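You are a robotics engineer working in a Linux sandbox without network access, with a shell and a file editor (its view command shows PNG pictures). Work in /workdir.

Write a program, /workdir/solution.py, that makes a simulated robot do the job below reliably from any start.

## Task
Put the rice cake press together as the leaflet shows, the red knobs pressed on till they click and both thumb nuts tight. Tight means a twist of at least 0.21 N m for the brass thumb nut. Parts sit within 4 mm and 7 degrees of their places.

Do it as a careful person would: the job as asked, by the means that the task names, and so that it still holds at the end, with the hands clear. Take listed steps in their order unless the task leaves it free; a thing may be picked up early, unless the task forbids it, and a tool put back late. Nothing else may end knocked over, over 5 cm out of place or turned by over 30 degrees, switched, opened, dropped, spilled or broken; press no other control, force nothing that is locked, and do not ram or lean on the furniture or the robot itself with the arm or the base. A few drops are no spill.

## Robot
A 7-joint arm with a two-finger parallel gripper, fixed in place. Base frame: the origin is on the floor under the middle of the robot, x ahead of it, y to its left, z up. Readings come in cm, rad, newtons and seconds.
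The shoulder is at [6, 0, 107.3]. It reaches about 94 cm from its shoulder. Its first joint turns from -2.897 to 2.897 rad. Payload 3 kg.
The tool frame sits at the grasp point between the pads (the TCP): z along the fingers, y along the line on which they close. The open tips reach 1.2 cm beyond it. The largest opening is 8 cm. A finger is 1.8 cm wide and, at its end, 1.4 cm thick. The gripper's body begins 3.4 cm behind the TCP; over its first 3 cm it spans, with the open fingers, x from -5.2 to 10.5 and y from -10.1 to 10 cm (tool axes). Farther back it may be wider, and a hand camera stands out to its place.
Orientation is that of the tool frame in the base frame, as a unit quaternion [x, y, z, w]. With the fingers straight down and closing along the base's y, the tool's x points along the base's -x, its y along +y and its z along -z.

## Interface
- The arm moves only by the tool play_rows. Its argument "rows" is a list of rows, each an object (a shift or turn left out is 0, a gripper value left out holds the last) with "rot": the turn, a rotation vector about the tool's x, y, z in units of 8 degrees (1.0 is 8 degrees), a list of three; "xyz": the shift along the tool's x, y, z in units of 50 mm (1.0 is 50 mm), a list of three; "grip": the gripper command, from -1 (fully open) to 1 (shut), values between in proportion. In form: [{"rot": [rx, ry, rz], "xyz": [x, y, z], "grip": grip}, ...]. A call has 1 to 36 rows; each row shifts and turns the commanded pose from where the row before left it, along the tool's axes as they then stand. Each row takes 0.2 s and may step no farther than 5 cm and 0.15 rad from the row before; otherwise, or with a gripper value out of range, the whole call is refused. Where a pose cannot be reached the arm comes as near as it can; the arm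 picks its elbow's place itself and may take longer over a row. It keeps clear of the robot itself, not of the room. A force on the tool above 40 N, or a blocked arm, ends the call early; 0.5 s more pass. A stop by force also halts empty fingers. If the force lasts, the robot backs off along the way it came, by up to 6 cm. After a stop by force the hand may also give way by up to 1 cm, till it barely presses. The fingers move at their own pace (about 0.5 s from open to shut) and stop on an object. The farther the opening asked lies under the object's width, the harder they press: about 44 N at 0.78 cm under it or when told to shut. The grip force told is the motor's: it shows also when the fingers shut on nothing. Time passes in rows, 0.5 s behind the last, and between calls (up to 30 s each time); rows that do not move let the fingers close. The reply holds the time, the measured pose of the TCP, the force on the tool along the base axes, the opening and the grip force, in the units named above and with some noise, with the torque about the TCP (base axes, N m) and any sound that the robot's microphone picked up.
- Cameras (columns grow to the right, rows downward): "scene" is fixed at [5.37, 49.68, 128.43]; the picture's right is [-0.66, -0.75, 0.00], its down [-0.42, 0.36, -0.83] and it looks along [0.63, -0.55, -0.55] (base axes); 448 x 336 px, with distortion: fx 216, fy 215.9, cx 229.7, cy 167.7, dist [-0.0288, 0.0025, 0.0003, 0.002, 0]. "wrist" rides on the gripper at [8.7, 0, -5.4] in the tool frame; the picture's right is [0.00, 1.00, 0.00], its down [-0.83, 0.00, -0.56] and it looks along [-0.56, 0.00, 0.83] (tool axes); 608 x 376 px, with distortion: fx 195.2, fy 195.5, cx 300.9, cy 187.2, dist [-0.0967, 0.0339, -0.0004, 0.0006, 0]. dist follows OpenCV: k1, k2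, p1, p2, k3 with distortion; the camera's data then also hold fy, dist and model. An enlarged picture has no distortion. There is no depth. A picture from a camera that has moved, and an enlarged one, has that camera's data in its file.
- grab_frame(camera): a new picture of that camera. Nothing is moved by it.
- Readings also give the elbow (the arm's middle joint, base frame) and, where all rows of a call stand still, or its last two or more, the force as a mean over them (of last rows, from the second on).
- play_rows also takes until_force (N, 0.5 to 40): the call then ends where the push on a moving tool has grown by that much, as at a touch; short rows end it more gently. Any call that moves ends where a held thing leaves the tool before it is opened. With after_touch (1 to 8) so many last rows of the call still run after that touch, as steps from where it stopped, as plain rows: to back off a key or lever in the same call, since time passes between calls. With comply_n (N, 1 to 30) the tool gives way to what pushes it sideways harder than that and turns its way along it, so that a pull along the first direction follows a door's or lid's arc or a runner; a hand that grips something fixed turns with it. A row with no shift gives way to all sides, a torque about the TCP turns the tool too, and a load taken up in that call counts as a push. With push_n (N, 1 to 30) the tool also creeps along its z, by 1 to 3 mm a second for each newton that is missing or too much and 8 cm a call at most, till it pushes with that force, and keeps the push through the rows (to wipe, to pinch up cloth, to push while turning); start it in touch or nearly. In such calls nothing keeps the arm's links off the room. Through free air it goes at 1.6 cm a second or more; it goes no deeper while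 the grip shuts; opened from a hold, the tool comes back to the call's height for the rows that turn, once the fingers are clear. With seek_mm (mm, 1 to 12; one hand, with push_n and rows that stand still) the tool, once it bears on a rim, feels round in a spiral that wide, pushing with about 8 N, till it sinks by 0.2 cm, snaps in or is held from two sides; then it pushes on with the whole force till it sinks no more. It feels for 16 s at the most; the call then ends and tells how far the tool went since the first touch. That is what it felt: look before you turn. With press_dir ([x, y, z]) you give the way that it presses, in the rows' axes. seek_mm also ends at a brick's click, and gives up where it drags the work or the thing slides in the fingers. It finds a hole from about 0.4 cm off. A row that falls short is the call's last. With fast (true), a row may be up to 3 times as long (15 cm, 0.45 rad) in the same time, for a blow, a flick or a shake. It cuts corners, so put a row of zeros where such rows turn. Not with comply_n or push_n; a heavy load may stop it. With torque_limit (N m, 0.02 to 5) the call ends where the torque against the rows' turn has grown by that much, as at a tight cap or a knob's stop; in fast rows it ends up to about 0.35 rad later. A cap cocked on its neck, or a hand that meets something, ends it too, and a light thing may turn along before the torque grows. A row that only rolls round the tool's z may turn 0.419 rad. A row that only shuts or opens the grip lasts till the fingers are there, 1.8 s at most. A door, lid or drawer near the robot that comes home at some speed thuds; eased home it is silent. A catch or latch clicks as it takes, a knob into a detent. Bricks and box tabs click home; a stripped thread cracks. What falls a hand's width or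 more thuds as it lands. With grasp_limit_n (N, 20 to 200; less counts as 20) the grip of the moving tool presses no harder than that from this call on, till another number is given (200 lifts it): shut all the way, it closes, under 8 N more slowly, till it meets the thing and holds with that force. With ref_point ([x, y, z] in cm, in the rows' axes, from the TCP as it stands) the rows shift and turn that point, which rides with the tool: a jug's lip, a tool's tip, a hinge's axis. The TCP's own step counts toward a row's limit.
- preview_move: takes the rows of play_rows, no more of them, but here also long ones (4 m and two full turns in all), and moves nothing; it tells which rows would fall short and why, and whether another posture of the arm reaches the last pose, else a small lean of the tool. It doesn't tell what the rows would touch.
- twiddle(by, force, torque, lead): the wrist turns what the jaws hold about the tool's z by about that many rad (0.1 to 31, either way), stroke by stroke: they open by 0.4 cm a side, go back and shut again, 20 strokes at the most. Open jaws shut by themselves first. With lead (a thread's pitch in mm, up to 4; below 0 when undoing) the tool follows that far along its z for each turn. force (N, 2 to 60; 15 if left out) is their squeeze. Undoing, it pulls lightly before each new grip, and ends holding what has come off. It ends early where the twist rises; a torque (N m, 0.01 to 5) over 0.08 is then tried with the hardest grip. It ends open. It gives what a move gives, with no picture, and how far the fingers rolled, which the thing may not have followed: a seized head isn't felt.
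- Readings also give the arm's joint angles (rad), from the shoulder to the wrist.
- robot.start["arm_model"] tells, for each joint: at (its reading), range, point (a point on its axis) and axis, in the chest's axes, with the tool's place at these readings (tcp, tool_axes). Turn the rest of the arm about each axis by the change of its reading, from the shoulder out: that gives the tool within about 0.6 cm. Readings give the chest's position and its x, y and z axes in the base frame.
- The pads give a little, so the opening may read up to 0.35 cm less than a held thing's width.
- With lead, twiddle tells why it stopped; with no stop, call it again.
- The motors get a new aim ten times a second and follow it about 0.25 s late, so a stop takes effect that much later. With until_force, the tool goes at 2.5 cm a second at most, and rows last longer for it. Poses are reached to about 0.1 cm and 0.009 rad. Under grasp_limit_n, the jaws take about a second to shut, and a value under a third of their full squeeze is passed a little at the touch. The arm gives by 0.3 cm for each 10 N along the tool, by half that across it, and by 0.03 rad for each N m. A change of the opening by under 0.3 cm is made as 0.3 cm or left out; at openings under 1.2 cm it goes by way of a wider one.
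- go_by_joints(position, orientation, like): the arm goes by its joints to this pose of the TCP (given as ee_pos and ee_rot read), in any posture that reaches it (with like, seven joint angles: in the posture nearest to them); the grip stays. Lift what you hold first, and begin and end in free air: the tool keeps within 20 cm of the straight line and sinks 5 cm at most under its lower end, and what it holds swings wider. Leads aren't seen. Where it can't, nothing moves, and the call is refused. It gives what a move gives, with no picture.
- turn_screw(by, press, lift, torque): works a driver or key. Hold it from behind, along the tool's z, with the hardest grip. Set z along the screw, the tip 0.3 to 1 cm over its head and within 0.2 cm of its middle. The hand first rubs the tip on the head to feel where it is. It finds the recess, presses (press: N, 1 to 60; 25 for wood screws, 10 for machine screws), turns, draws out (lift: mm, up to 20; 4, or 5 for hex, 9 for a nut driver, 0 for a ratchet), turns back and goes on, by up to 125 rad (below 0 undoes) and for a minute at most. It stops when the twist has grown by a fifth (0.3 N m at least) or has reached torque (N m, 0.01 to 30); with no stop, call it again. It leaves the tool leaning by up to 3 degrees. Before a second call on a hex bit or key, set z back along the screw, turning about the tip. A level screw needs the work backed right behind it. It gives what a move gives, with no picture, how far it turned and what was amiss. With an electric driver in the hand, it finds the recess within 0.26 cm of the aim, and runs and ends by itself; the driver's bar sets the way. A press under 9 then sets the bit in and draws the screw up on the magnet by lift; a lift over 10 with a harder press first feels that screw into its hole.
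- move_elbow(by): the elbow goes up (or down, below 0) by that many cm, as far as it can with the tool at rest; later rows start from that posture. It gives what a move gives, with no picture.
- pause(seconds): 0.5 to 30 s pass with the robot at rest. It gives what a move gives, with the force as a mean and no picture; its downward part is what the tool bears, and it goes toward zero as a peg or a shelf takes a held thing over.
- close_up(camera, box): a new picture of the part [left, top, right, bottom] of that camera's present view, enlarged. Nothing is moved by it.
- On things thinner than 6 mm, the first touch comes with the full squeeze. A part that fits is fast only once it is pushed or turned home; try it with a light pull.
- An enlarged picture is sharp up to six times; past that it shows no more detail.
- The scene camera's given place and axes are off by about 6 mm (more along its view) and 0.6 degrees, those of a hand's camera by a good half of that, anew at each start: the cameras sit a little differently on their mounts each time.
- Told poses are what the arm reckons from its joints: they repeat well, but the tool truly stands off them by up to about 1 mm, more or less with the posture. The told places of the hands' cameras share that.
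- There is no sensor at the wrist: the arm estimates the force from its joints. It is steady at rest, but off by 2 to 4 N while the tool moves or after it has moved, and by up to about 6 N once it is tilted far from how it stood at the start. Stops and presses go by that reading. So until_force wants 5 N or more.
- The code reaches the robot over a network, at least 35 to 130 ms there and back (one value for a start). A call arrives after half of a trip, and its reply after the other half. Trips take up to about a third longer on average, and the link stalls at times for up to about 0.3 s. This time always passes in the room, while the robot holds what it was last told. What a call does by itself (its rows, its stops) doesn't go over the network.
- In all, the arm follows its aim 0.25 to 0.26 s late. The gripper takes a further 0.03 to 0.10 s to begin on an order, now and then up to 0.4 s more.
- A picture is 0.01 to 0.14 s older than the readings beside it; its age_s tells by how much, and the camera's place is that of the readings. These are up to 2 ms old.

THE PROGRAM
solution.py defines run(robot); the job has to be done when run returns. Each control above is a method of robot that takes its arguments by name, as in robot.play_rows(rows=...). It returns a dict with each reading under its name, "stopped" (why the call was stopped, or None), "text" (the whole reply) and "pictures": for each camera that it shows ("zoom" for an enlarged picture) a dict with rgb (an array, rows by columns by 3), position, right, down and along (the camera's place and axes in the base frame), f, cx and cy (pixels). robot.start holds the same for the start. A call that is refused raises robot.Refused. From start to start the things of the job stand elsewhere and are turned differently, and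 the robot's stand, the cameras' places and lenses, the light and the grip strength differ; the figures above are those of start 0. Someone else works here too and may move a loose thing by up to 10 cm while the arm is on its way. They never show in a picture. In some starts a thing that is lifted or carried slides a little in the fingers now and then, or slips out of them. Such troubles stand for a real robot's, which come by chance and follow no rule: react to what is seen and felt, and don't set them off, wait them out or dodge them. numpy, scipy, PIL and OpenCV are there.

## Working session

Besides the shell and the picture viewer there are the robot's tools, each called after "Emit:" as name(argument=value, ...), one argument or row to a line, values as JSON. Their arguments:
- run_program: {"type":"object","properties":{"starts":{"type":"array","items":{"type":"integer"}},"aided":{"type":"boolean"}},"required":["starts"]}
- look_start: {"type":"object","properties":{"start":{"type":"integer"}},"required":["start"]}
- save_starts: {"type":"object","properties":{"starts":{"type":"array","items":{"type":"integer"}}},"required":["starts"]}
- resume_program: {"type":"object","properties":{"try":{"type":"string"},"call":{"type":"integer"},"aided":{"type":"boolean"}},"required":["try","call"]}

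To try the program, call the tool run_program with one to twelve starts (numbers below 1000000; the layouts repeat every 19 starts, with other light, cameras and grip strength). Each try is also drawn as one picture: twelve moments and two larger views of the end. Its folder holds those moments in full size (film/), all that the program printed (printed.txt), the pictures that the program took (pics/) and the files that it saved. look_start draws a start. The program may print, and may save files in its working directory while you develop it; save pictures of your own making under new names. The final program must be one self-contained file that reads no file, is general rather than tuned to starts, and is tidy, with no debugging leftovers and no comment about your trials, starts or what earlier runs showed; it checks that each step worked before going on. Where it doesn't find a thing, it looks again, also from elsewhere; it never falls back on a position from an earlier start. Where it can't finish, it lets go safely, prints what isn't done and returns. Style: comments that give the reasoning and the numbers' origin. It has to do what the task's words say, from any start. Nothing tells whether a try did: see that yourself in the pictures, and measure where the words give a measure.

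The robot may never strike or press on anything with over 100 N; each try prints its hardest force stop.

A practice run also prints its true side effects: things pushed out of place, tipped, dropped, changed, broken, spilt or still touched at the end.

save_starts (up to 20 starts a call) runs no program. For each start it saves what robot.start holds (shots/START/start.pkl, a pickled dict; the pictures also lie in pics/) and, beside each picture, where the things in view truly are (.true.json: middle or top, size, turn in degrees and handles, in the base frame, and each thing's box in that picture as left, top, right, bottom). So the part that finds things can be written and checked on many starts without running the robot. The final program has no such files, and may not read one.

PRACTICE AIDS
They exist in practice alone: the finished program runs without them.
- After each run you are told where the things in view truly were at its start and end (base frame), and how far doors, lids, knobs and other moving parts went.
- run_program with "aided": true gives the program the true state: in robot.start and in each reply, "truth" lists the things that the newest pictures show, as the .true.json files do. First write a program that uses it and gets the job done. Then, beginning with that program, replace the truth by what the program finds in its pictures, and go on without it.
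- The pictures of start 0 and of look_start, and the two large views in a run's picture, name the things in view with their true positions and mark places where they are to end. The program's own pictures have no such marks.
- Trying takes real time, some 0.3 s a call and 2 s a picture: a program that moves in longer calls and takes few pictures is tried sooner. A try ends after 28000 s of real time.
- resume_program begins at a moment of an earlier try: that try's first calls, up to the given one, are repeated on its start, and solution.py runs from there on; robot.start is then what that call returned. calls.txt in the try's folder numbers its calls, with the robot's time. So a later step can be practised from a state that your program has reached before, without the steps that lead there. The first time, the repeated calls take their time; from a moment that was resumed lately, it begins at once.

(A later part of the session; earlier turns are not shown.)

Emit:
run_program(
  starts=[1,4,10,16,22,27,33,45,54,65],
)

```text
start 1: the program ran to its end; ended at 99 s after 55 calls; force stops 0; side effects: none; picture: runs/067_start1/film.png
truly, at the start (base frame, cm): press base middle [45.3, 45.5, 81.1], turned 137.0 degrees; green mould plate middle [37.3, 37.6, 73.5], turned -45.0 degrees; yellow press bar middle [32.5, 32.4, 73.6], turned -47.0 degrees; wooden top bar middle [28.9, 28.6, 73.6], turned -45.0 degrees; steel mould ring middle [14.4, 44.9, 74.2], turned -25.0 degrees; white tamper middle [57.4, 24.7, 76.7], turned 96.0 degrees; steel mould ring middle [13.0, 56.1, 74.2], turned 79.0 degrees; white tamper middle [55.6, 1.8, 76.7], turned -139.0 degrees; steel mould ring middle [24.4, 82.1, 74.2], turned 71.0 degrees; white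 tamper middle [68.6, 34.1, 76.7], turned -109.0 degrees; steel mould ring middle [21.5, 52.6, 74.2], turned 127.0 degrees; white tamper middle [72.6, 16.3, 76.7], turned 76.0 degrees; guide tube middle [24.2, 70.5, 79.4], turned -50.0 degrees; guide tube middle [28.0, 65.9, 79.4], turned -50.0 degrees; red knob middle [61.0, 9.9, 73.9], turned 76.0 degrees; red knob middle [52.1, 10.3, 73.9], turned 103.0 degrees
truly, at the end (base frame, cm): press base middle [45.3, 45.5, 81.1], turned 137.0 degrees; green mould plate middle [37.3, 37.6, 73.5], turned -45.0 degrees; yellow press bar middle [32.5, 32.4, 73.6], turned -47.0 degrees; wooden top bar middle [33.9, 20.3, 73.6], turned -45.0 degrees; steel mould ring middle [14.4, 44.9, 74.2], turned -25.0 degrees; white tamper middle [57.4, 24.7, 76.7], turned 96.0 degrees; steel mould ring middle [13.0, 56.1, 74.2], turned 79.0 degrees; steel mould ring middle [24.4, 82.1, 74.2], turned 71.0 degrees; white tamper middle [68.6, 34.1, 76.7], turned -109.0 degrees; steel mould ring middle [21.5, 52.6, 74.2], turned 127.0 degrees; white tamper middle [72.6, 16.3, 76.7], turned 76.0 degrees; guide tube middle [24.2, 70.5, 79.4], turned -50.0 degrees; guide tube middle [28.0, 65.9, 79.4], turned -50.0 degrees; red knob middle [58.7, 47.8, 73.9], turned 80.0 degrees; brass thumb nut middle [24.5, 59.8, 73.8], turned 78.0 degrees; brass thumb nut middle [4.2, 60.0, 73.8], turned -136.0 degrees

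start 4: the program ran to its end; ended at 131 s after 59 calls; force stops 0; side effects: none; picture: runs/067_start4/film.png
truly, at the start (base frame, cm): press base middle [47.7, 42.0, 81.1], turned -44.0 degrees; green mould plate middle [45.3, 30.1, 73.5], turned -46.0 degrees; yellow press bar middle [35.5, 28.7, 73.6], turned -44.0 degrees; wooden top bar middle [30.1, 25.7, 73.6], turned -41.0 degrees; steel mould ring middle [19.5, 70.0, 74.2], turned -69.0 degrees; white tamper middle [64.0, 13.7, 76.7], turned 87.0 degrees; steel mould ring middle [13.1, 58.7, 74.2], turned 103.0 degrees; white tamper middle [69.8, 6.7, 76.7], turned 16.0 degrees; steel mould ring middle [29.3, 45.5, 74.2], turned 19.0 degrees; white tamper middle [76.7, 18.7, 76.7], turned -152.0 degrees; steel mould ring middle [36.4, 73.1, 74.2], turned 176.0 degrees; white tamper middle [49.7, 12.7, 76.7], turned -68.0 degrees; guide tube middle [28.9, 62.9, 79.4], turned -38.0 degrees; guide tube middle [33.6, 59.2, 79.4], turned -38.0 degrees; red knob middle [69.6, 33.4, 73.9], turned 129.0 degrees; red knob middle [74.0, 11.7, 73.9], turned -69.0 degrees
truly, at the end (base frame, cm): press base middle [47.7, 42.0, 81.1], turned -44.0 degrees; green mould plate middle [45.3, 30.1, 73.5], turned -46.0 degrees; yellow press bar middle [35.5, 28.7, 73.6], turned -44.0 degrees; wooden top bar middle [30.1, 25.7, 73.6], turned -41.0 degrees; steel mould ring middle [19.5, 70.0, 74.2], turned -69.0 degrees; white tamper middle [64.0, 13.7, 76.7], turned 87.0 degrees; white tamper middle [69.8, 6.7, 76.7], turned 16.0 degrees; steel mould ring middle [29.3, 45.5, 74.2], turned 19.0 degrees; white tamper middle [76.7, 18.7, 76.7], turned -152.0 degrees; steel mould ring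 middle [36.4, 73.1, 74.2], turned 176.0 degrees; white tamper middle [49.7, 12.7, 76.7], turned -68.0 degrees; guide tube middle [28.9, 62.9, 79.4], turned -38.0 degrees; guide tube middle [33.6, 59.2, 79.4], turned -38.0 degrees; red knob middle [69.6, 33.4, 73.9], turned 129.0 degrees; red knob middle [74.0, 11.7, 73.9], turned -69.0 degrees; red knob middle [66.7, 23.1, 73.9], turned -87.0 degrees

start 10: the program ran to its end; ended at 101 s after 59 calls; force stops 0; side effects: none; picture: runs/067_start10/film.png
truly, at the start (base frame, cm): press base middle [36.2, 48.3, 81.1], turned -40.0 degrees; green mould plate middle [27.5, 41.2, 73.5], turned -44.0 degrees; yellow press bar middle [26.2, 33.3, 73.6], turned -45.0 degrees; wooden top bar middle [19.2, 30.2, 73.6], turned -44.0 degrees; steel mould ring middle [6.1, 50.7, 74.2], turned 101.0 degrees; white tamper middle [33.9, 15.0, 76.7], turned -39.0 degrees; steel mould ring middle [19.3, 82.3, 74.2], turned 46.0 degrees; white tamper middle [53.6, 18.2, 76.7], turned -17.0 degrees; steel mould ring middle [-1.4, 68.1, 74.2], turned 106.0 degrees; white tamper middle [45.6, 5.2, 76.7], turned 0.0 degrees; steel mould ring middle [3.9, 73.7, 74.2], turned -59.0 degrees; white tamper middle [52.0, 26.5, 76.7], turned -126.0 degrees; guide tube middle [13.0, 70.6, 79.4], turned -56.0 degrees; guide tube middle [16.4, 65.7, 79.4], turned -56.0 degrees; red knob middle [61.2, 42.2, 73.9], turned 79.0 degrees; red knob middle [40.9, 17.1, 73.9], turned 5.0 degrees
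truly, at the end (base frame, cm): press base middle [36.2, 48.3, 81.1], turned -40.0 degrees; green mould plate middle [27.5, 41.2, 73.5], turned -44.0 degrees; yellow press bar middle [26.2, 33.3, 73.6], turned -45.0 degrees; wooden top bar middle [19.2, 30.2, 73.6], turned -44.0 degrees; steel mould ring middle [6.1, 50.7, 74.2], turned 101.0 degrees; white tamper middle [33.9, 15.0, 76.7], turned -39.0 degrees; steel mould ring middle [19.3, 82.3, 74.2], turned 46.0 degrees; white tamper middle [53.6, 18.2, 76.7], turned -17.0 degrees; steel mould ring middle [-1.4, 68.1, 74.2], turned 106.0 degrees; white tamper middle [45.6, 5.2, 76.7], turned 0.0 degrees; steel mould ring middle [3.9, 73.7, 74.2], turned -59.0 degrees; white tamper middle [52.0, 26.5, 76.7], turned -126.0 degrees; guide tube middle [13.0, 70.6, 79.4], turned -56.0 degrees; guide tube middle [16.4, 65.7, 79.4], turned -56.0 degrees; red knob middle [61.2, 42.2, 73.9], turned 79.0 degrees; red knob middle [40.9, 17.1, 73.9], turned 5.0 degrees

start 16: the program ran to its end; ended at 101 s after 56 calls; force stops 0; side effects: none; picture: runs/067_start16/film.png
truly, at the start (base frame, cm): press base middle [47.0, 43.6, 81.1], turned -44.0 degrees; green mould plate middle [41.0, 35.0, 73.5], turned 134.0 degrees; yellow press bar middle [34.9, 29.8, 73.6], turned -48.0 degrees; wooden top bar middle [22.6, 31.7, 73.6], turned -47.0 degrees; steel mould ring middle [4.8, 67.1, 74.2], turned -131.0 degrees; white tamper middle [75.3, 29.0, 76.7], turned 136.0 degrees; steel mould ring middle [10.2, 57.6, 74.2], turned -146.0 degrees; white tamper middle [61.6, 8.1, 76.7], turned -149.0 degrees; steel mould ring middle [16.6, 70.6, 74.2], turned 123.0 degrees; white tamper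 middle [66.4, 24.7, 76.7], turned 151.0 degrees; steel mould ring middle [36.7, 78.0, 74.2], turned -152.0 degrees; white tamper middle [70.4, 14.9, 76.7], turned -38.0 degrees; guide tube middle [27.4, 69.0, 79.4], turned -48.0 degrees; guide tube middle [31.5, 64.6, 79.4], turned -48.0 degrees; red knob middle [64.7, 38.4, 73.9], turned -11.0 degrees; red knob middle [52.3, 51.4, 73.9], turned -178.0 degrees
truly, at the end (base frame, cm): press base middle [47.0, 43.6, 81.1], turned -44.0 degrees; green mould plate middle [41.0, 35.0, 73.5], turned 134.0 degrees; yellow press bar middle [34.9, 29.8, 73.6], turned -48.0 degrees; wooden top bar middle [22.6, 31.7, 73.6], turned -47.0 degrees; steel mould ring middle [4.8, 67.1, 74.2], turned -131.0 degrees; white tamper middle [75.3, 29.0, 76.7], turned 136.0 degrees; steel mould ring middle [10.2, 57.6, 74.2], turned -146.0 degrees; white tamper middle [61.6, 8.1, 76.7], turned -149.0 degrees; steel mould ring middle [16.6, 70.6, 74.2], turned 123.0 degrees; white tamper middle [66.4, 24.7, 76.7], turned 151.0 degrees; steel mould ring middle [36.7, 78.0, 74.2], turned -152.0 degrees; white tamper middle [70.4, 14.9, 76.7], turned -38.0 degrees; guide tube middle [27.4, 69.0, 79.4], turned -48.0 degrees; guide tube middle [31.5, 64.6, 79.4], turned -48.0 degrees; red knob middle [64.7, 38.4, 73.9], turned -11.0 degrees; red knob middle [52.3, 51.4, 73.9], turned -178.0 degrees

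start 22: the program ran to its end; ended at 124 s after 58 calls; force stops 0; side effects: none; picture: runs/067_start22/film.png
truly, at the start (base frame, cm): press base middle [70.6, 8.0, 81.1], turned -93.0 degrees; green mould plate middle [60.4, 3.0, 73.5], turned -89.0 degrees; yellow press bar middle [52.7, 9.4, 73.6], turned -94.0 degrees; wooden top bar middle [44.5, 6.9, 73.6], turned -88.0 degrees; steel mould ring middle [49.7, 32.4, 74.2], turned 19.0 degrees; white tamper middle [45.4, -14.9, 76.7], turned -135.0 degrees; steel mould ring middle [67.9, 48.9, 74.2], turned -85.0 degrees; white tamper middle [59.3, -33.1, 76.7], turned -10.0 degrees; steel mould ring middle [44.5, 48.3, 74.2], turned 48.0 degrees; white tamper middle [74.5, -28.0, 76.7], turned 173.0 degrees; steel mould ring middle [58.0, 51.9, 74.2], turned -58.0 degrees; white tamper middle [52.0, -32.4, 76.7], turned -159.0 degrees; guide tube middle [63.8, 40.7, 79.4], turned -97.0 degrees; guide tube middle [63.0, 34.8, 79.4], turned -97.0 degrees; red knob middle [79.1, 6.8, 73.9], turned 51.0 degrees; red knob middle [61.2, -17.7, 73.9], turned -168.0 degrees
truly, at the end (base frame, cm): press base middle [70.6, 8.0, 81.1], turned -93.0 degrees; green mould plate middle [60.4, 3.0, 73.5], turned -89.0 degrees; yellow press bar middle [52.7, 9.4, 73.6], turned -94.0 degrees; wooden top bar middle [44.5, 6.9, 73.6], turned -88.0 degrees; steel mould ring middle [49.7, 32.4, 74.2], turned 19.0 degrees; white tamper middle [45.4, -14.9, 76.7], turned -135.0 degrees; steel mould ring middle [67.9, 48.9, 74.2], turned -85.0 degrees; white tamper middle [59.3, -33.1, 76.7], turned -10.0 degrees; steel mould ring middle [44.5, 48.3, 74.2], turned 48.0 degrees; white tamper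 middle [74.5, -28.0, 76.7], turned 173.0 degrees; steel mould ring middle [58.0, 51.9, 74.2], turned -58.0 degrees; white tamper middle [52.0, -32.4, 76.7], turned -159.0 degrees; guide tube middle [63.8, 40.7, 79.4], turned -97.0 degrees; guide tube middle [63.0, 34.8, 79.4], turned -97.0 degrees; red knob middle [79.1, 6.8, 73.9], turned 51.0 degrees; red knob middle [61.2, -17.7, 73.9], turned -168.0 degrees

start 27: the program ran to its end; ended at 108 s after 58 calls; force stops 0; side effects: none; picture: runs/067_start27/film.png
truly, at the start (base frame, cm): press base middle [67.9, 31.4, 81.1], turned -45.0 degrees; green mould plate middle [41.6, 42.8, 73.5], turned 134.0 degrees; yellow press bar middle [37.5, 35.0, 73.6], turned -42.0 degrees; wooden top bar middle [32.1, 31.7, 73.6], turned -44.0 degrees; steel mould ring middle [11.8, 69.6, 74.2], turned -167.0 degrees; white tamper middle [52.9, 20.7, 76.7], turned -37.0 degrees; steel mould ring middle [18.9, 64.3, 74.2], turned 179.0 degrees; white tamper middle [66.4, 15.8, 76.7], turned -29.0 degrees; steel mould ring middle [25.6, 56.6, 74.2], turned -132.0 degrees; white tamper middle [58.4, 7.8, 76.7], turned -66.0 degrees; steel mould ring middle [33.0, 76.3, 74.2], turned 163.0 degrees; white tamper middle [74.1, 12.6, 76.7], turned 30.0 degrees; guide tube middle [27.6, 69.9, 79.4], turned -51.0 degrees; guide tube middle [31.3, 65.2, 79.4], turned -51.0 degrees; red knob middle [79.1, 41.8, 73.9], turned 15.0 degrees; red knob middle [59.4, 28.1, 73.9], turned -57.0 degrees
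truly, at the end (base frame, cm): press base middle [67.9, 31.4, 81.1], turned -45.0 degrees; green mould plate middle [41.6, 42.8, 73.5], turned 134.0 degrees; yellow press bar middle [37.5, 35.0, 73.6], turned -42.0 degrees; wooden top bar middle [32.1, 31.7, 73.6], turned -44.0 degrees; steel mould ring middle [11.8, 69.6, 74.2], turned -167.0 degrees; white tamper middle [52.9, 20.7, 76.7], turned -37.0 degrees; steel mould ring middle [18.9, 64.3, 74.2], turned 179.0 degrees; white tamper middle [66.4, 15.8, 76.7], turned -29.0 degrees; white tamper middle [58.4, 7.8, 76.7], turned -66.0 degrees; steel mould ring middle [33.0, 76.3, 74.2], turned 163.0 degrees; white tamper middle [74.1, 12.6, 76.7], turned 30.0 degrees; guide tube middle [27.6, 69.9, 79.4], turned -51.0 degrees; guide tube middle [31.3, 65.2, 79.4], turned -51.0 degrees; red knob middle [59.4, 28.1, 73.9], turned -57.0 degrees; red knob middle [53.1, 52.4, 73.9], turned -80.0 degrees; brass thumb nut middle [21.1, 51.9, 73.8], turned -107.0 degrees

start 33: the program ran to its end; ended at 99 s after 56 calls; force stops 0; side effects: none; picture: runs/067_start33/film.png
truly, at the start (base frame, cm): press base middle [60.9, 29.7, 81.1], turned -43.0 degrees; green mould plate middle [52.8, 24.1, 73.5], turned -46.0 degrees; yellow press bar middle [51.7, 14.1, 73.6], turned -50.0 degrees; wooden top bar middle [33.7, 21.1, 73.6], turned -46.0 degrees; steel mould ring middle [43.0, 68.3, 74.2], turned -30.0 degrees; white tamper middle [66.4, -2.5, 76.7], turned 51.0 degrees; steel mould ring middle [30.5, 44.8, 74.2], turned -124.0 degrees; white tamper middle [87.1, 4.2, 76.7], turned 140.0 degrees; steel mould ring middle [36.6, 39.9, 74.2], turned -42.0 degrees; white tamper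 middle [87.8, 13.2, 76.7], turned -110.0 degrees; steel mould ring middle [13.9, 48.0, 74.2], turned 99.0 degrees; white tamper middle [79.3, 8.0, 76.7], turned 119.0 degrees; guide tube middle [40.9, 54.6, 79.4], turned -42.0 degrees; guide tube middle [45.4, 50.6, 79.4], turned -42.0 degrees; red knob middle [82.4, 18.2, 73.9], turned 68.0 degrees; red knob middle [57.9, -2.1, 73.9], turned 175.0 degrees
truly, at the end (base frame, cm): press base middle [60.9, 29.7, 81.1], turned -43.0 degrees; green mould plate middle [52.8, 24.1, 73.5], turned -46.0 degrees; yellow press bar middle [51.7, 14.1, 73.6], turned -50.0 degrees; wooden top bar middle [33.7, 21.1, 73.6], turned -46.0 degrees; steel mould ring middle [43.0, 68.3, 74.2], turned -30.0 degrees; steel mould ring middle [30.5, 44.8, 74.2], turned -124.0 degrees; white tamper middle [87.1, 4.2, 76.7], turned 140.0 degrees; steel mould ring middle [36.6, 39.9, 74.2], turned -42.0 degrees; white tamper middle [87.8, 13.2, 76.7], turned -110.0 degrees; steel mould ring middle [13.9, 48.0, 74.2], turned 99.0 degrees; white tamper middle [79.3, 8.0, 76.7], turned 119.0 degrees; guide tube middle [40.9, 54.6, 79.4], turned -42.0 degrees; guide tube middle [45.4, 50.6, 79.4], turned -42.0 degrees; red knob middle [82.4, 18.2, 73.9], turned 68.0 degrees; brass thumb nut middle [24.4, 40.3, 73.8], turned -91.0 degrees; brass thumb nut middle [51.5, 55.0, 73.8], turned -46.0 degrees

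start 45: the program ran to its end; ended at 104 s after 56 calls; force stops 0; side effects: none; picture: runs/067_start45/film.png
truly, at the start (base frame, cm): press base middle [31.1, 52.3, 81.1], turned -47.0 degrees; green mould plate middle [23.4, 45.6, 73.5], turned -43.0 degrees; yellow press bar middle [19.4, 38.0, 73.6], turned -46.0 degrees; wooden top bar middle [17.3, 31.2, 73.6], turned -44.0 degrees; steel mould ring middle [2.6, 53.9, 74.2], turned 104.0 degrees; white tamper middle [49.0, 34.9, 76.7], turned -72.0 degrees; steel mould ring middle [-15.1, 68.3, 74.2], turned -98.0 degrees; white tamper middle [55.3, 19.4, 76.7], turned -53.0 degrees; steel mould ring middle [9.1, 70.1, 74.2], turned -166.0 degrees; white tamper middle [38.3, 16.3, 76.7], turned 144.0 degrees; steel mould ring middle [-2.6, 82.3, 74.2], turned 54.0 degrees; white tamper middle [46.5, 8.4, 76.7], turned -67.0 degrees; guide tube middle [13.4, 83.6, 79.4], turned -73.0 degrees; guide tube middle [15.2, 77.9, 79.4], turned -73.0 degrees; red knob middle [46.1, 25.9, 73.9], turned 64.0 degrees; red knob middle [39.2, 29.7, 73.9], turned 122.0 degrees
truly, at the end (base frame, cm): press base middle [31.1, 52.3, 81.1], turned -47.0 degrees; green mould plate middle [23.4, 45.6, 73.5], turned -43.0 degrees; yellow press bar middle [19.4, 38.0, 73.6], turned -46.0 degrees; wooden top bar middle [17.3, 31.2, 73.6], turned -44.0 degrees; steel mould ring middle [2.6, 53.9, 74.2], turned 104.0 degrees; white tamper middle [49.0, 34.9, 76.7], turned -72.0 degrees; steel mould ring middle [-15.1, 68.3, 74.2], turned -98.0 degrees; white tamper middle [55.3, 19.4, 76.7], turned -53.0 degrees; steel mould ring middle [9.1, 70.1, 74.2], turned -166.0 degrees; white tamper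 middle [38.3, 16.3, 76.7], turned 144.0 degrees; steel mould ring middle [-2.6, 82.3, 74.2], turned 54.0 degrees; white tamper middle [46.5, 8.4, 76.7], turned -67.0 degrees; guide tube middle [13.4, 83.6, 79.4], turned -73.0 degrees; guide tube middle [15.2, 77.9, 79.4], turned -73.0 degrees; red knob middle [46.1, 25.9, 73.9], turned 64.0 degrees; red knob middle [39.2, 29.7, 73.9], turned 122.0 degrees

start 54: the program ran to its end; ended at 103 s after 56 calls; force stops 0; side effects: none; picture: runs/067_start54/film.png
truly, at the start (base frame, cm): press base middle [47.0, 43.6, 81.1], turned -44.0 degrees; green mould plate middle [41.0, 35.0, 73.5], turned 134.0 degrees; yellow press bar middle [34.9, 29.8, 73.6], turned -48.0 degrees; wooden top bar middle [22.6, 31.7, 73.6], turned -47.0 degrees; steel mould ring middle [4.8, 67.1, 74.2], turned -131.0 degrees; white tamper middle [75.3, 29.0, 76.7], turned 136.0 degrees; steel mould ring middle [10.2, 57.6, 74.2], turned -146.0 degrees; white tamper middle [61.6, 8.1, 76.7], turned -149.0 degrees; steel mould ring middle [16.6, 70.6, 74.2], turned 123.0 degrees; white tamper middle [66.4, 24.7, 76.7], turned 151.0 degrees; steel mould ring middle [36.7, 78.0, 74.2], turned -152.0 degrees; white tamper middle [70.4, 14.9, 76.7], turned -38.0 degrees; guide tube middle [27.4, 69.0, 79.4], turned -48.0 degrees; guide tube middle [31.5, 64.6, 79.4], turned -48.0 degrees; red knob middle [64.7, 38.4, 73.9], turned -11.0 degrees; red knob middle [52.3, 51.4, 73.9], turned -178.0 degrees
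truly, at the end (base frame, cm): press base middle [47.0, 43.6, 81.1], turned -44.0 degrees; green mould plate middle [41.0, 35.0, 73.5], turned 134.0 degrees; yellow press bar middle [34.9, 29.8, 73.6], turned -48.0 degrees; wooden top bar middle [22.6, 31.7, 73.6], turned -47.0 degrees; steel mould ring middle [4.8, 67.1, 74.2], turned -131.0 degrees; white tamper middle [75.3, 29.0, 76.7], turned 136.0 degrees; steel mould ring middle [10.2, 57.6, 74.2], turned -146.0 degrees; white tamper middle [61.6, 8.1, 76.7], turned -149.0 degrees; steel mould ring middle [16.6, 70.6, 74.2], turned 123.0 degrees; white tamper middle [66.4, 24.7, 76.7], turned 151.0 degrees; steel mould ring middle [36.7, 78.0, 74.2], turned -152.0 degrees; white tamper middle [70.4, 14.9, 76.7], turned -38.0 degrees; guide tube middle [27.4, 69.0, 79.4], turned -48.0 degrees; guide tube middle [31.5, 64.6, 79.4], turned -48.0 degrees; red knob middle [52.3, 51.4, 73.9], turned -178.0 degrees; red knob middle [48.4, 13.5, 73.9], turned -127.0 degrees

start 65: the program ran to its end; ended at 106 s after 56 calls; force stops 0; side effects: none; picture: runs/067_start65/film.png
truly, at the start (base frame, cm): press base middle [67.9, 31.4, 81.1], turned -45.0 degrees; green mould plate middle [41.6, 42.8, 73.5], turned 134.0 degrees; yellow press bar middle [37.5, 35.0, 73.6], turned -42.0 degrees; wooden top bar middle [32.1, 31.7, 73.6], turned -44.0 degrees; steel mould ring middle [11.8, 69.6, 74.2], turned -167.0 degrees; white tamper middle [52.9, 20.7, 76.7], turned -37.0 degrees; steel mould ring middle [18.9, 64.3, 74.2], turned 179.0 degrees; white tamper middle [66.4, 15.8, 76.7], turned -29.0 degrees; steel mould ring middle [25.6, 56.6, 74.2], turned -132.0 degrees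; white tamper middle [58.4, 7.8, 76.7], turned -66.0 degrees; steel mould ring middle [33.0, 76.3, 74.2], turned 163.0 degrees; white tamper middle [74.1, 12.6, 76.7], turned 30.0 degrees; guide tube middle [27.6, 69.9, 79.4], turned -51.0 degrees; guide tube middle [31.3, 65.2, 79.4], turned -51.0 degrees; red knob middle [74.8, 39.3, 73.9], turned 88.0 degrees; red knob middle [79.1, 41.8, 73.9], turned 15.0 degrees
truly, at the end (base frame, cm): press base middle [67.9, 31.4, 81.1], turned -45.0 degrees; green mould plate middle [41.6, 42.8, 73.5], turned 134.0 degrees; yellow press bar middle [37.5, 35.0, 73.6], turned -42.0 degrees; wooden top bar middle [32.1, 31.7, 73.6], turned -44.0 degrees; steel mould ring middle [11.8, 69.6, 74.2], turned -167.0 degrees; white tamper middle [52.9, 20.7, 76.7], turned -37.0 degrees; steel mould ring middle [18.9, 64.3, 74.2], turned 179.0 degrees; white tamper middle [66.4, 15.8, 76.7], turned -29.0 degrees; steel mould ring middle [25.6, 56.6, 74.2], turned -132.0 degrees; steel mould ring middle [33.0, 76.3, 74.2], turned 163.0 degrees; white tamper middle [74.1, 12.6, 76.7], turned 30.0 degrees; guide tube middle [27.6, 69.9, 79.4], turned -51.0 degrees; guide tube middle [31.3, 65.2, 79.4], turned -51.0 degrees; red knob middle [74.8, 39.3, 73.9], turned 88.0 degrees; red knob middle [79.1, 41.8, 73.9], turned 15.0 degrees; red knob middle [59.4, 28.1, 73.9], turned -57.0 degrees
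```

```bash
cd /workdir; for d in runs/067_*; do echo -n "${d#runs/067_}: "; awk '/last look/{s=$NF; h="-"} /far hole/{h=$(NF-1)"/"$NF} /RESULT/{printf "%s[%s %s]%s ", ($4=="plate")?$5:$6, s, h, ($NF=="accepted")?"OK":"no"} END{print ""}' $d/log.txt; done
```

```text
start1: 0.0[0.94 0.49/1.0]OK 6.8[0.74 1.05/1.0]no -6.8[0.51 0.97/1.0]no -6.7[0.33 0.98/1.0]no 0.0[0.93 0.56/1.0]OK 5.0[0.42 0.94/1.0]no -5.0[0.38 1.12/1.0]no -4.5[0.38 1.19/1.0]no 0.0[0.41 1.04/1.0]no 5.0[0.37 1.01/1.0]no -5.0[0.3 1.45/1.0]no 2.0[0.3 0.99/1.0]no 
start10: 0.0[0.83 0.47/1.0]OK 6.8[0.71 1.09/1.0]no -6.8[0.52 0.68/1.0]OK -5.1[0.36 1.2/1.0]no 0.0[0.83 0.27/1.0]OK 5.0[0.39 0.91/1.0]no -5.0[0.37 1.09/1.0]no 8.4[0.36 1.0/1.0]no 0.0[0.82 0.42/1.0]OK 5.0[0.57 0.99/1.0]no -5.0[0.53 1.0/1.0]no -4.4[0.5 0.99/1.0]no 
start16: 0.0[0.99 0.38/1.0]OK 6.8[0.77 1.09/1.0]no -6.8[0.5 0.99/1.0]no -6.7[0.26 -]no 0.0[0.93 0.37/1.0]OK 5.0[0.41 0.92/1.0]no -5.0[0.4 0.99/1.0]no -4.5[0.45 0.99/1.0]no 0.0[0.86 0.4/1.0]OK 5.0[0.63 0.99/1.0]no -5.0[0.42 1.07/1.0]no 2.0[0.56 0.99/1.0]no 
start22: 0.0[0.98 0.34/1.0]OK 6.8[0.54 1.03/1.0]no -6.8[0.52 1.0/1.0]no -9.0[0.32 0.99/1.0]no 0.0[0.96 0.25/1.0]OK 5.0[0.46 0.93/1.0]no -5.0[0.34 1.13/1.0]no 7.2[0.63 1.01/1.0]no 0.0[0.78 0.31/1.0]OK 5.0[0.54 0.98/1.0]no -5.0[0.46 1.05/1.0]no -8.9[0.42 1.04/1.0]no 
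start27: 0.0[1.0 0.38/1.0]OK 6.8[0.8 1.02/1.0]no -6.8[0.59 1.0/1.0]no -4.5[0.36 0.95/1.0]no 0.0[0.96 0.36/1.0]OK 5.0[0.41 0.98/1.0]no -5.0[0.4 1.36/1.0]no -3.1[0.39 1.08/1.0]no 0.0[0.85 0.34/1.0]OK 5.0[0.59 0.98/1.0]no -5.0[0.5 1.0/1.0]no 6.5[0.59 0.99/1.0]no 
start33: 0.0[0.97 0.25/1.0]OK 6.8[0.77 1.08/1.0]no -6.8[0.5 0.98/1.0]no -4.1[0.36 0.85/1.0]no 0.0[0.85 0.29/1.0]OK 5.0[0.42 0.93/1.0]no -5.0[0.4 1.04/1.0]no -2.6[0.41 0.98/1.0]no 0.0[0.84 0.66/1.0]OK 5.0[0.64 0.99/1.0]no -5.0[0.63 1.04/1.0]no -7.0[0.6 1.02/1.0]no 
start4: 0.0[1.0 0.23/1.0]OK 6.8[0.59 0.93/1.0]no -6.8[0.57 1.01/1.0]no -5.1[0.33 1.02/1.0]no 0.0[0.94 0.22/1.0]OK 5.0[0.42 0.92/1.0]no -5.0[0.43 1.02/1.0]no 8.4[0.37 1.23/1.0]no 0.0[0.83 0.19/1.0]OK 5.0[0.66 1.0/1.0]no -5.0[0.51 0.98/1.0]no -4.4[0.53 0.98/1.0]no 
start45: 0.0[1.0 0.44/0.5]OK 6.8[0.98 1.01/0.5]no -6.8[0.66 1.05/0.5]no 4.5[0.47 1.02/0.5666666666666667]no 0.0[0.97 0.56/0.40476190476190477]OK 5.0[0.47 0.94/0.21428571428571427]no -5.0[0.48 0.91/0.5714285714285714]no -4.7[0.54 0.92/0.4523809523809524]no 0.0[0.72 0.62/0.3]OK 5.0[0.65 0.99/0.43333333333333335]no -5.0[0.59 0.98/0.7666666666666667]no 8.2[0.73 0.99/0.36666666666666664]no 
start54: 0.0[0.99 0.48/1.0]OK 6.8[0.9 1.01/1.0]no -6.8[0.6 1.0/1.0]no -8.9[0.36 0.99/1.0]no 0.0[0.84 0.69/0.6428571428571429]OK 5.0[0.46 0.97/0.5952380952380952]no -5.0[0.35 1.0/1.0]no 2.2[0.4 1.01/0.6428571428571429]no 0.0[0.74 0.58/1.0]OK 5.0[0.62 0.99/1.0]no -5.0[0.65 1.06/1.0]no 2.2[0.63 0.98/0.9]no 
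start65: 0.0[0.93 0.28/1.0]OK 6.8[0.71 1.03/1.0]no -6.8[0.4 0.99/1.0]no -4.5[0.37 0.96/1.0]no 0.0[0.89 0.31/0.8809523809523809]OK 5.0[0.45 0.97/0.8571428571428571]no -5.0[0.41 1.26/1.0]no -3.1[0.41 1.11/1.0]no 0.0[0.92 0.33/1.0]OK 5.0[0.64 0.98/1.0]no -5.0[0.55 1.0/1.0]no 6.5[0.63 1.0/1.0]no 
```

```bash
cd /workdir; ls; wc -l src/*; grep -n "far_hole_shown" -r src
```

```text
dev
final_v11.py
pics
runs
shots
solution.py
src
src_bak1
src_bak10
src_bak11
src_bak2
src_bak3
src_bak4
src_bak5
src_bak6
src_bak7
src_bak8
src_bak9
start0
states
v
   171 src/10_head.py
   195 src/20_view.py
   223 src/40_fit.py
   148 src/45_find.py
   185 src/47_fallen.py
   203 src/50_room.py
   242 src/55_grasps.py
   247 src/60_arm.py
   323 src/70_scout.py
   649 src/80_job.py
  2586 total
src/80_job.py:77:            if not far_hole_shown(view, kind, seen):
src/40_fit.py:189:def far_hole_shown(view, kind, pose):
```

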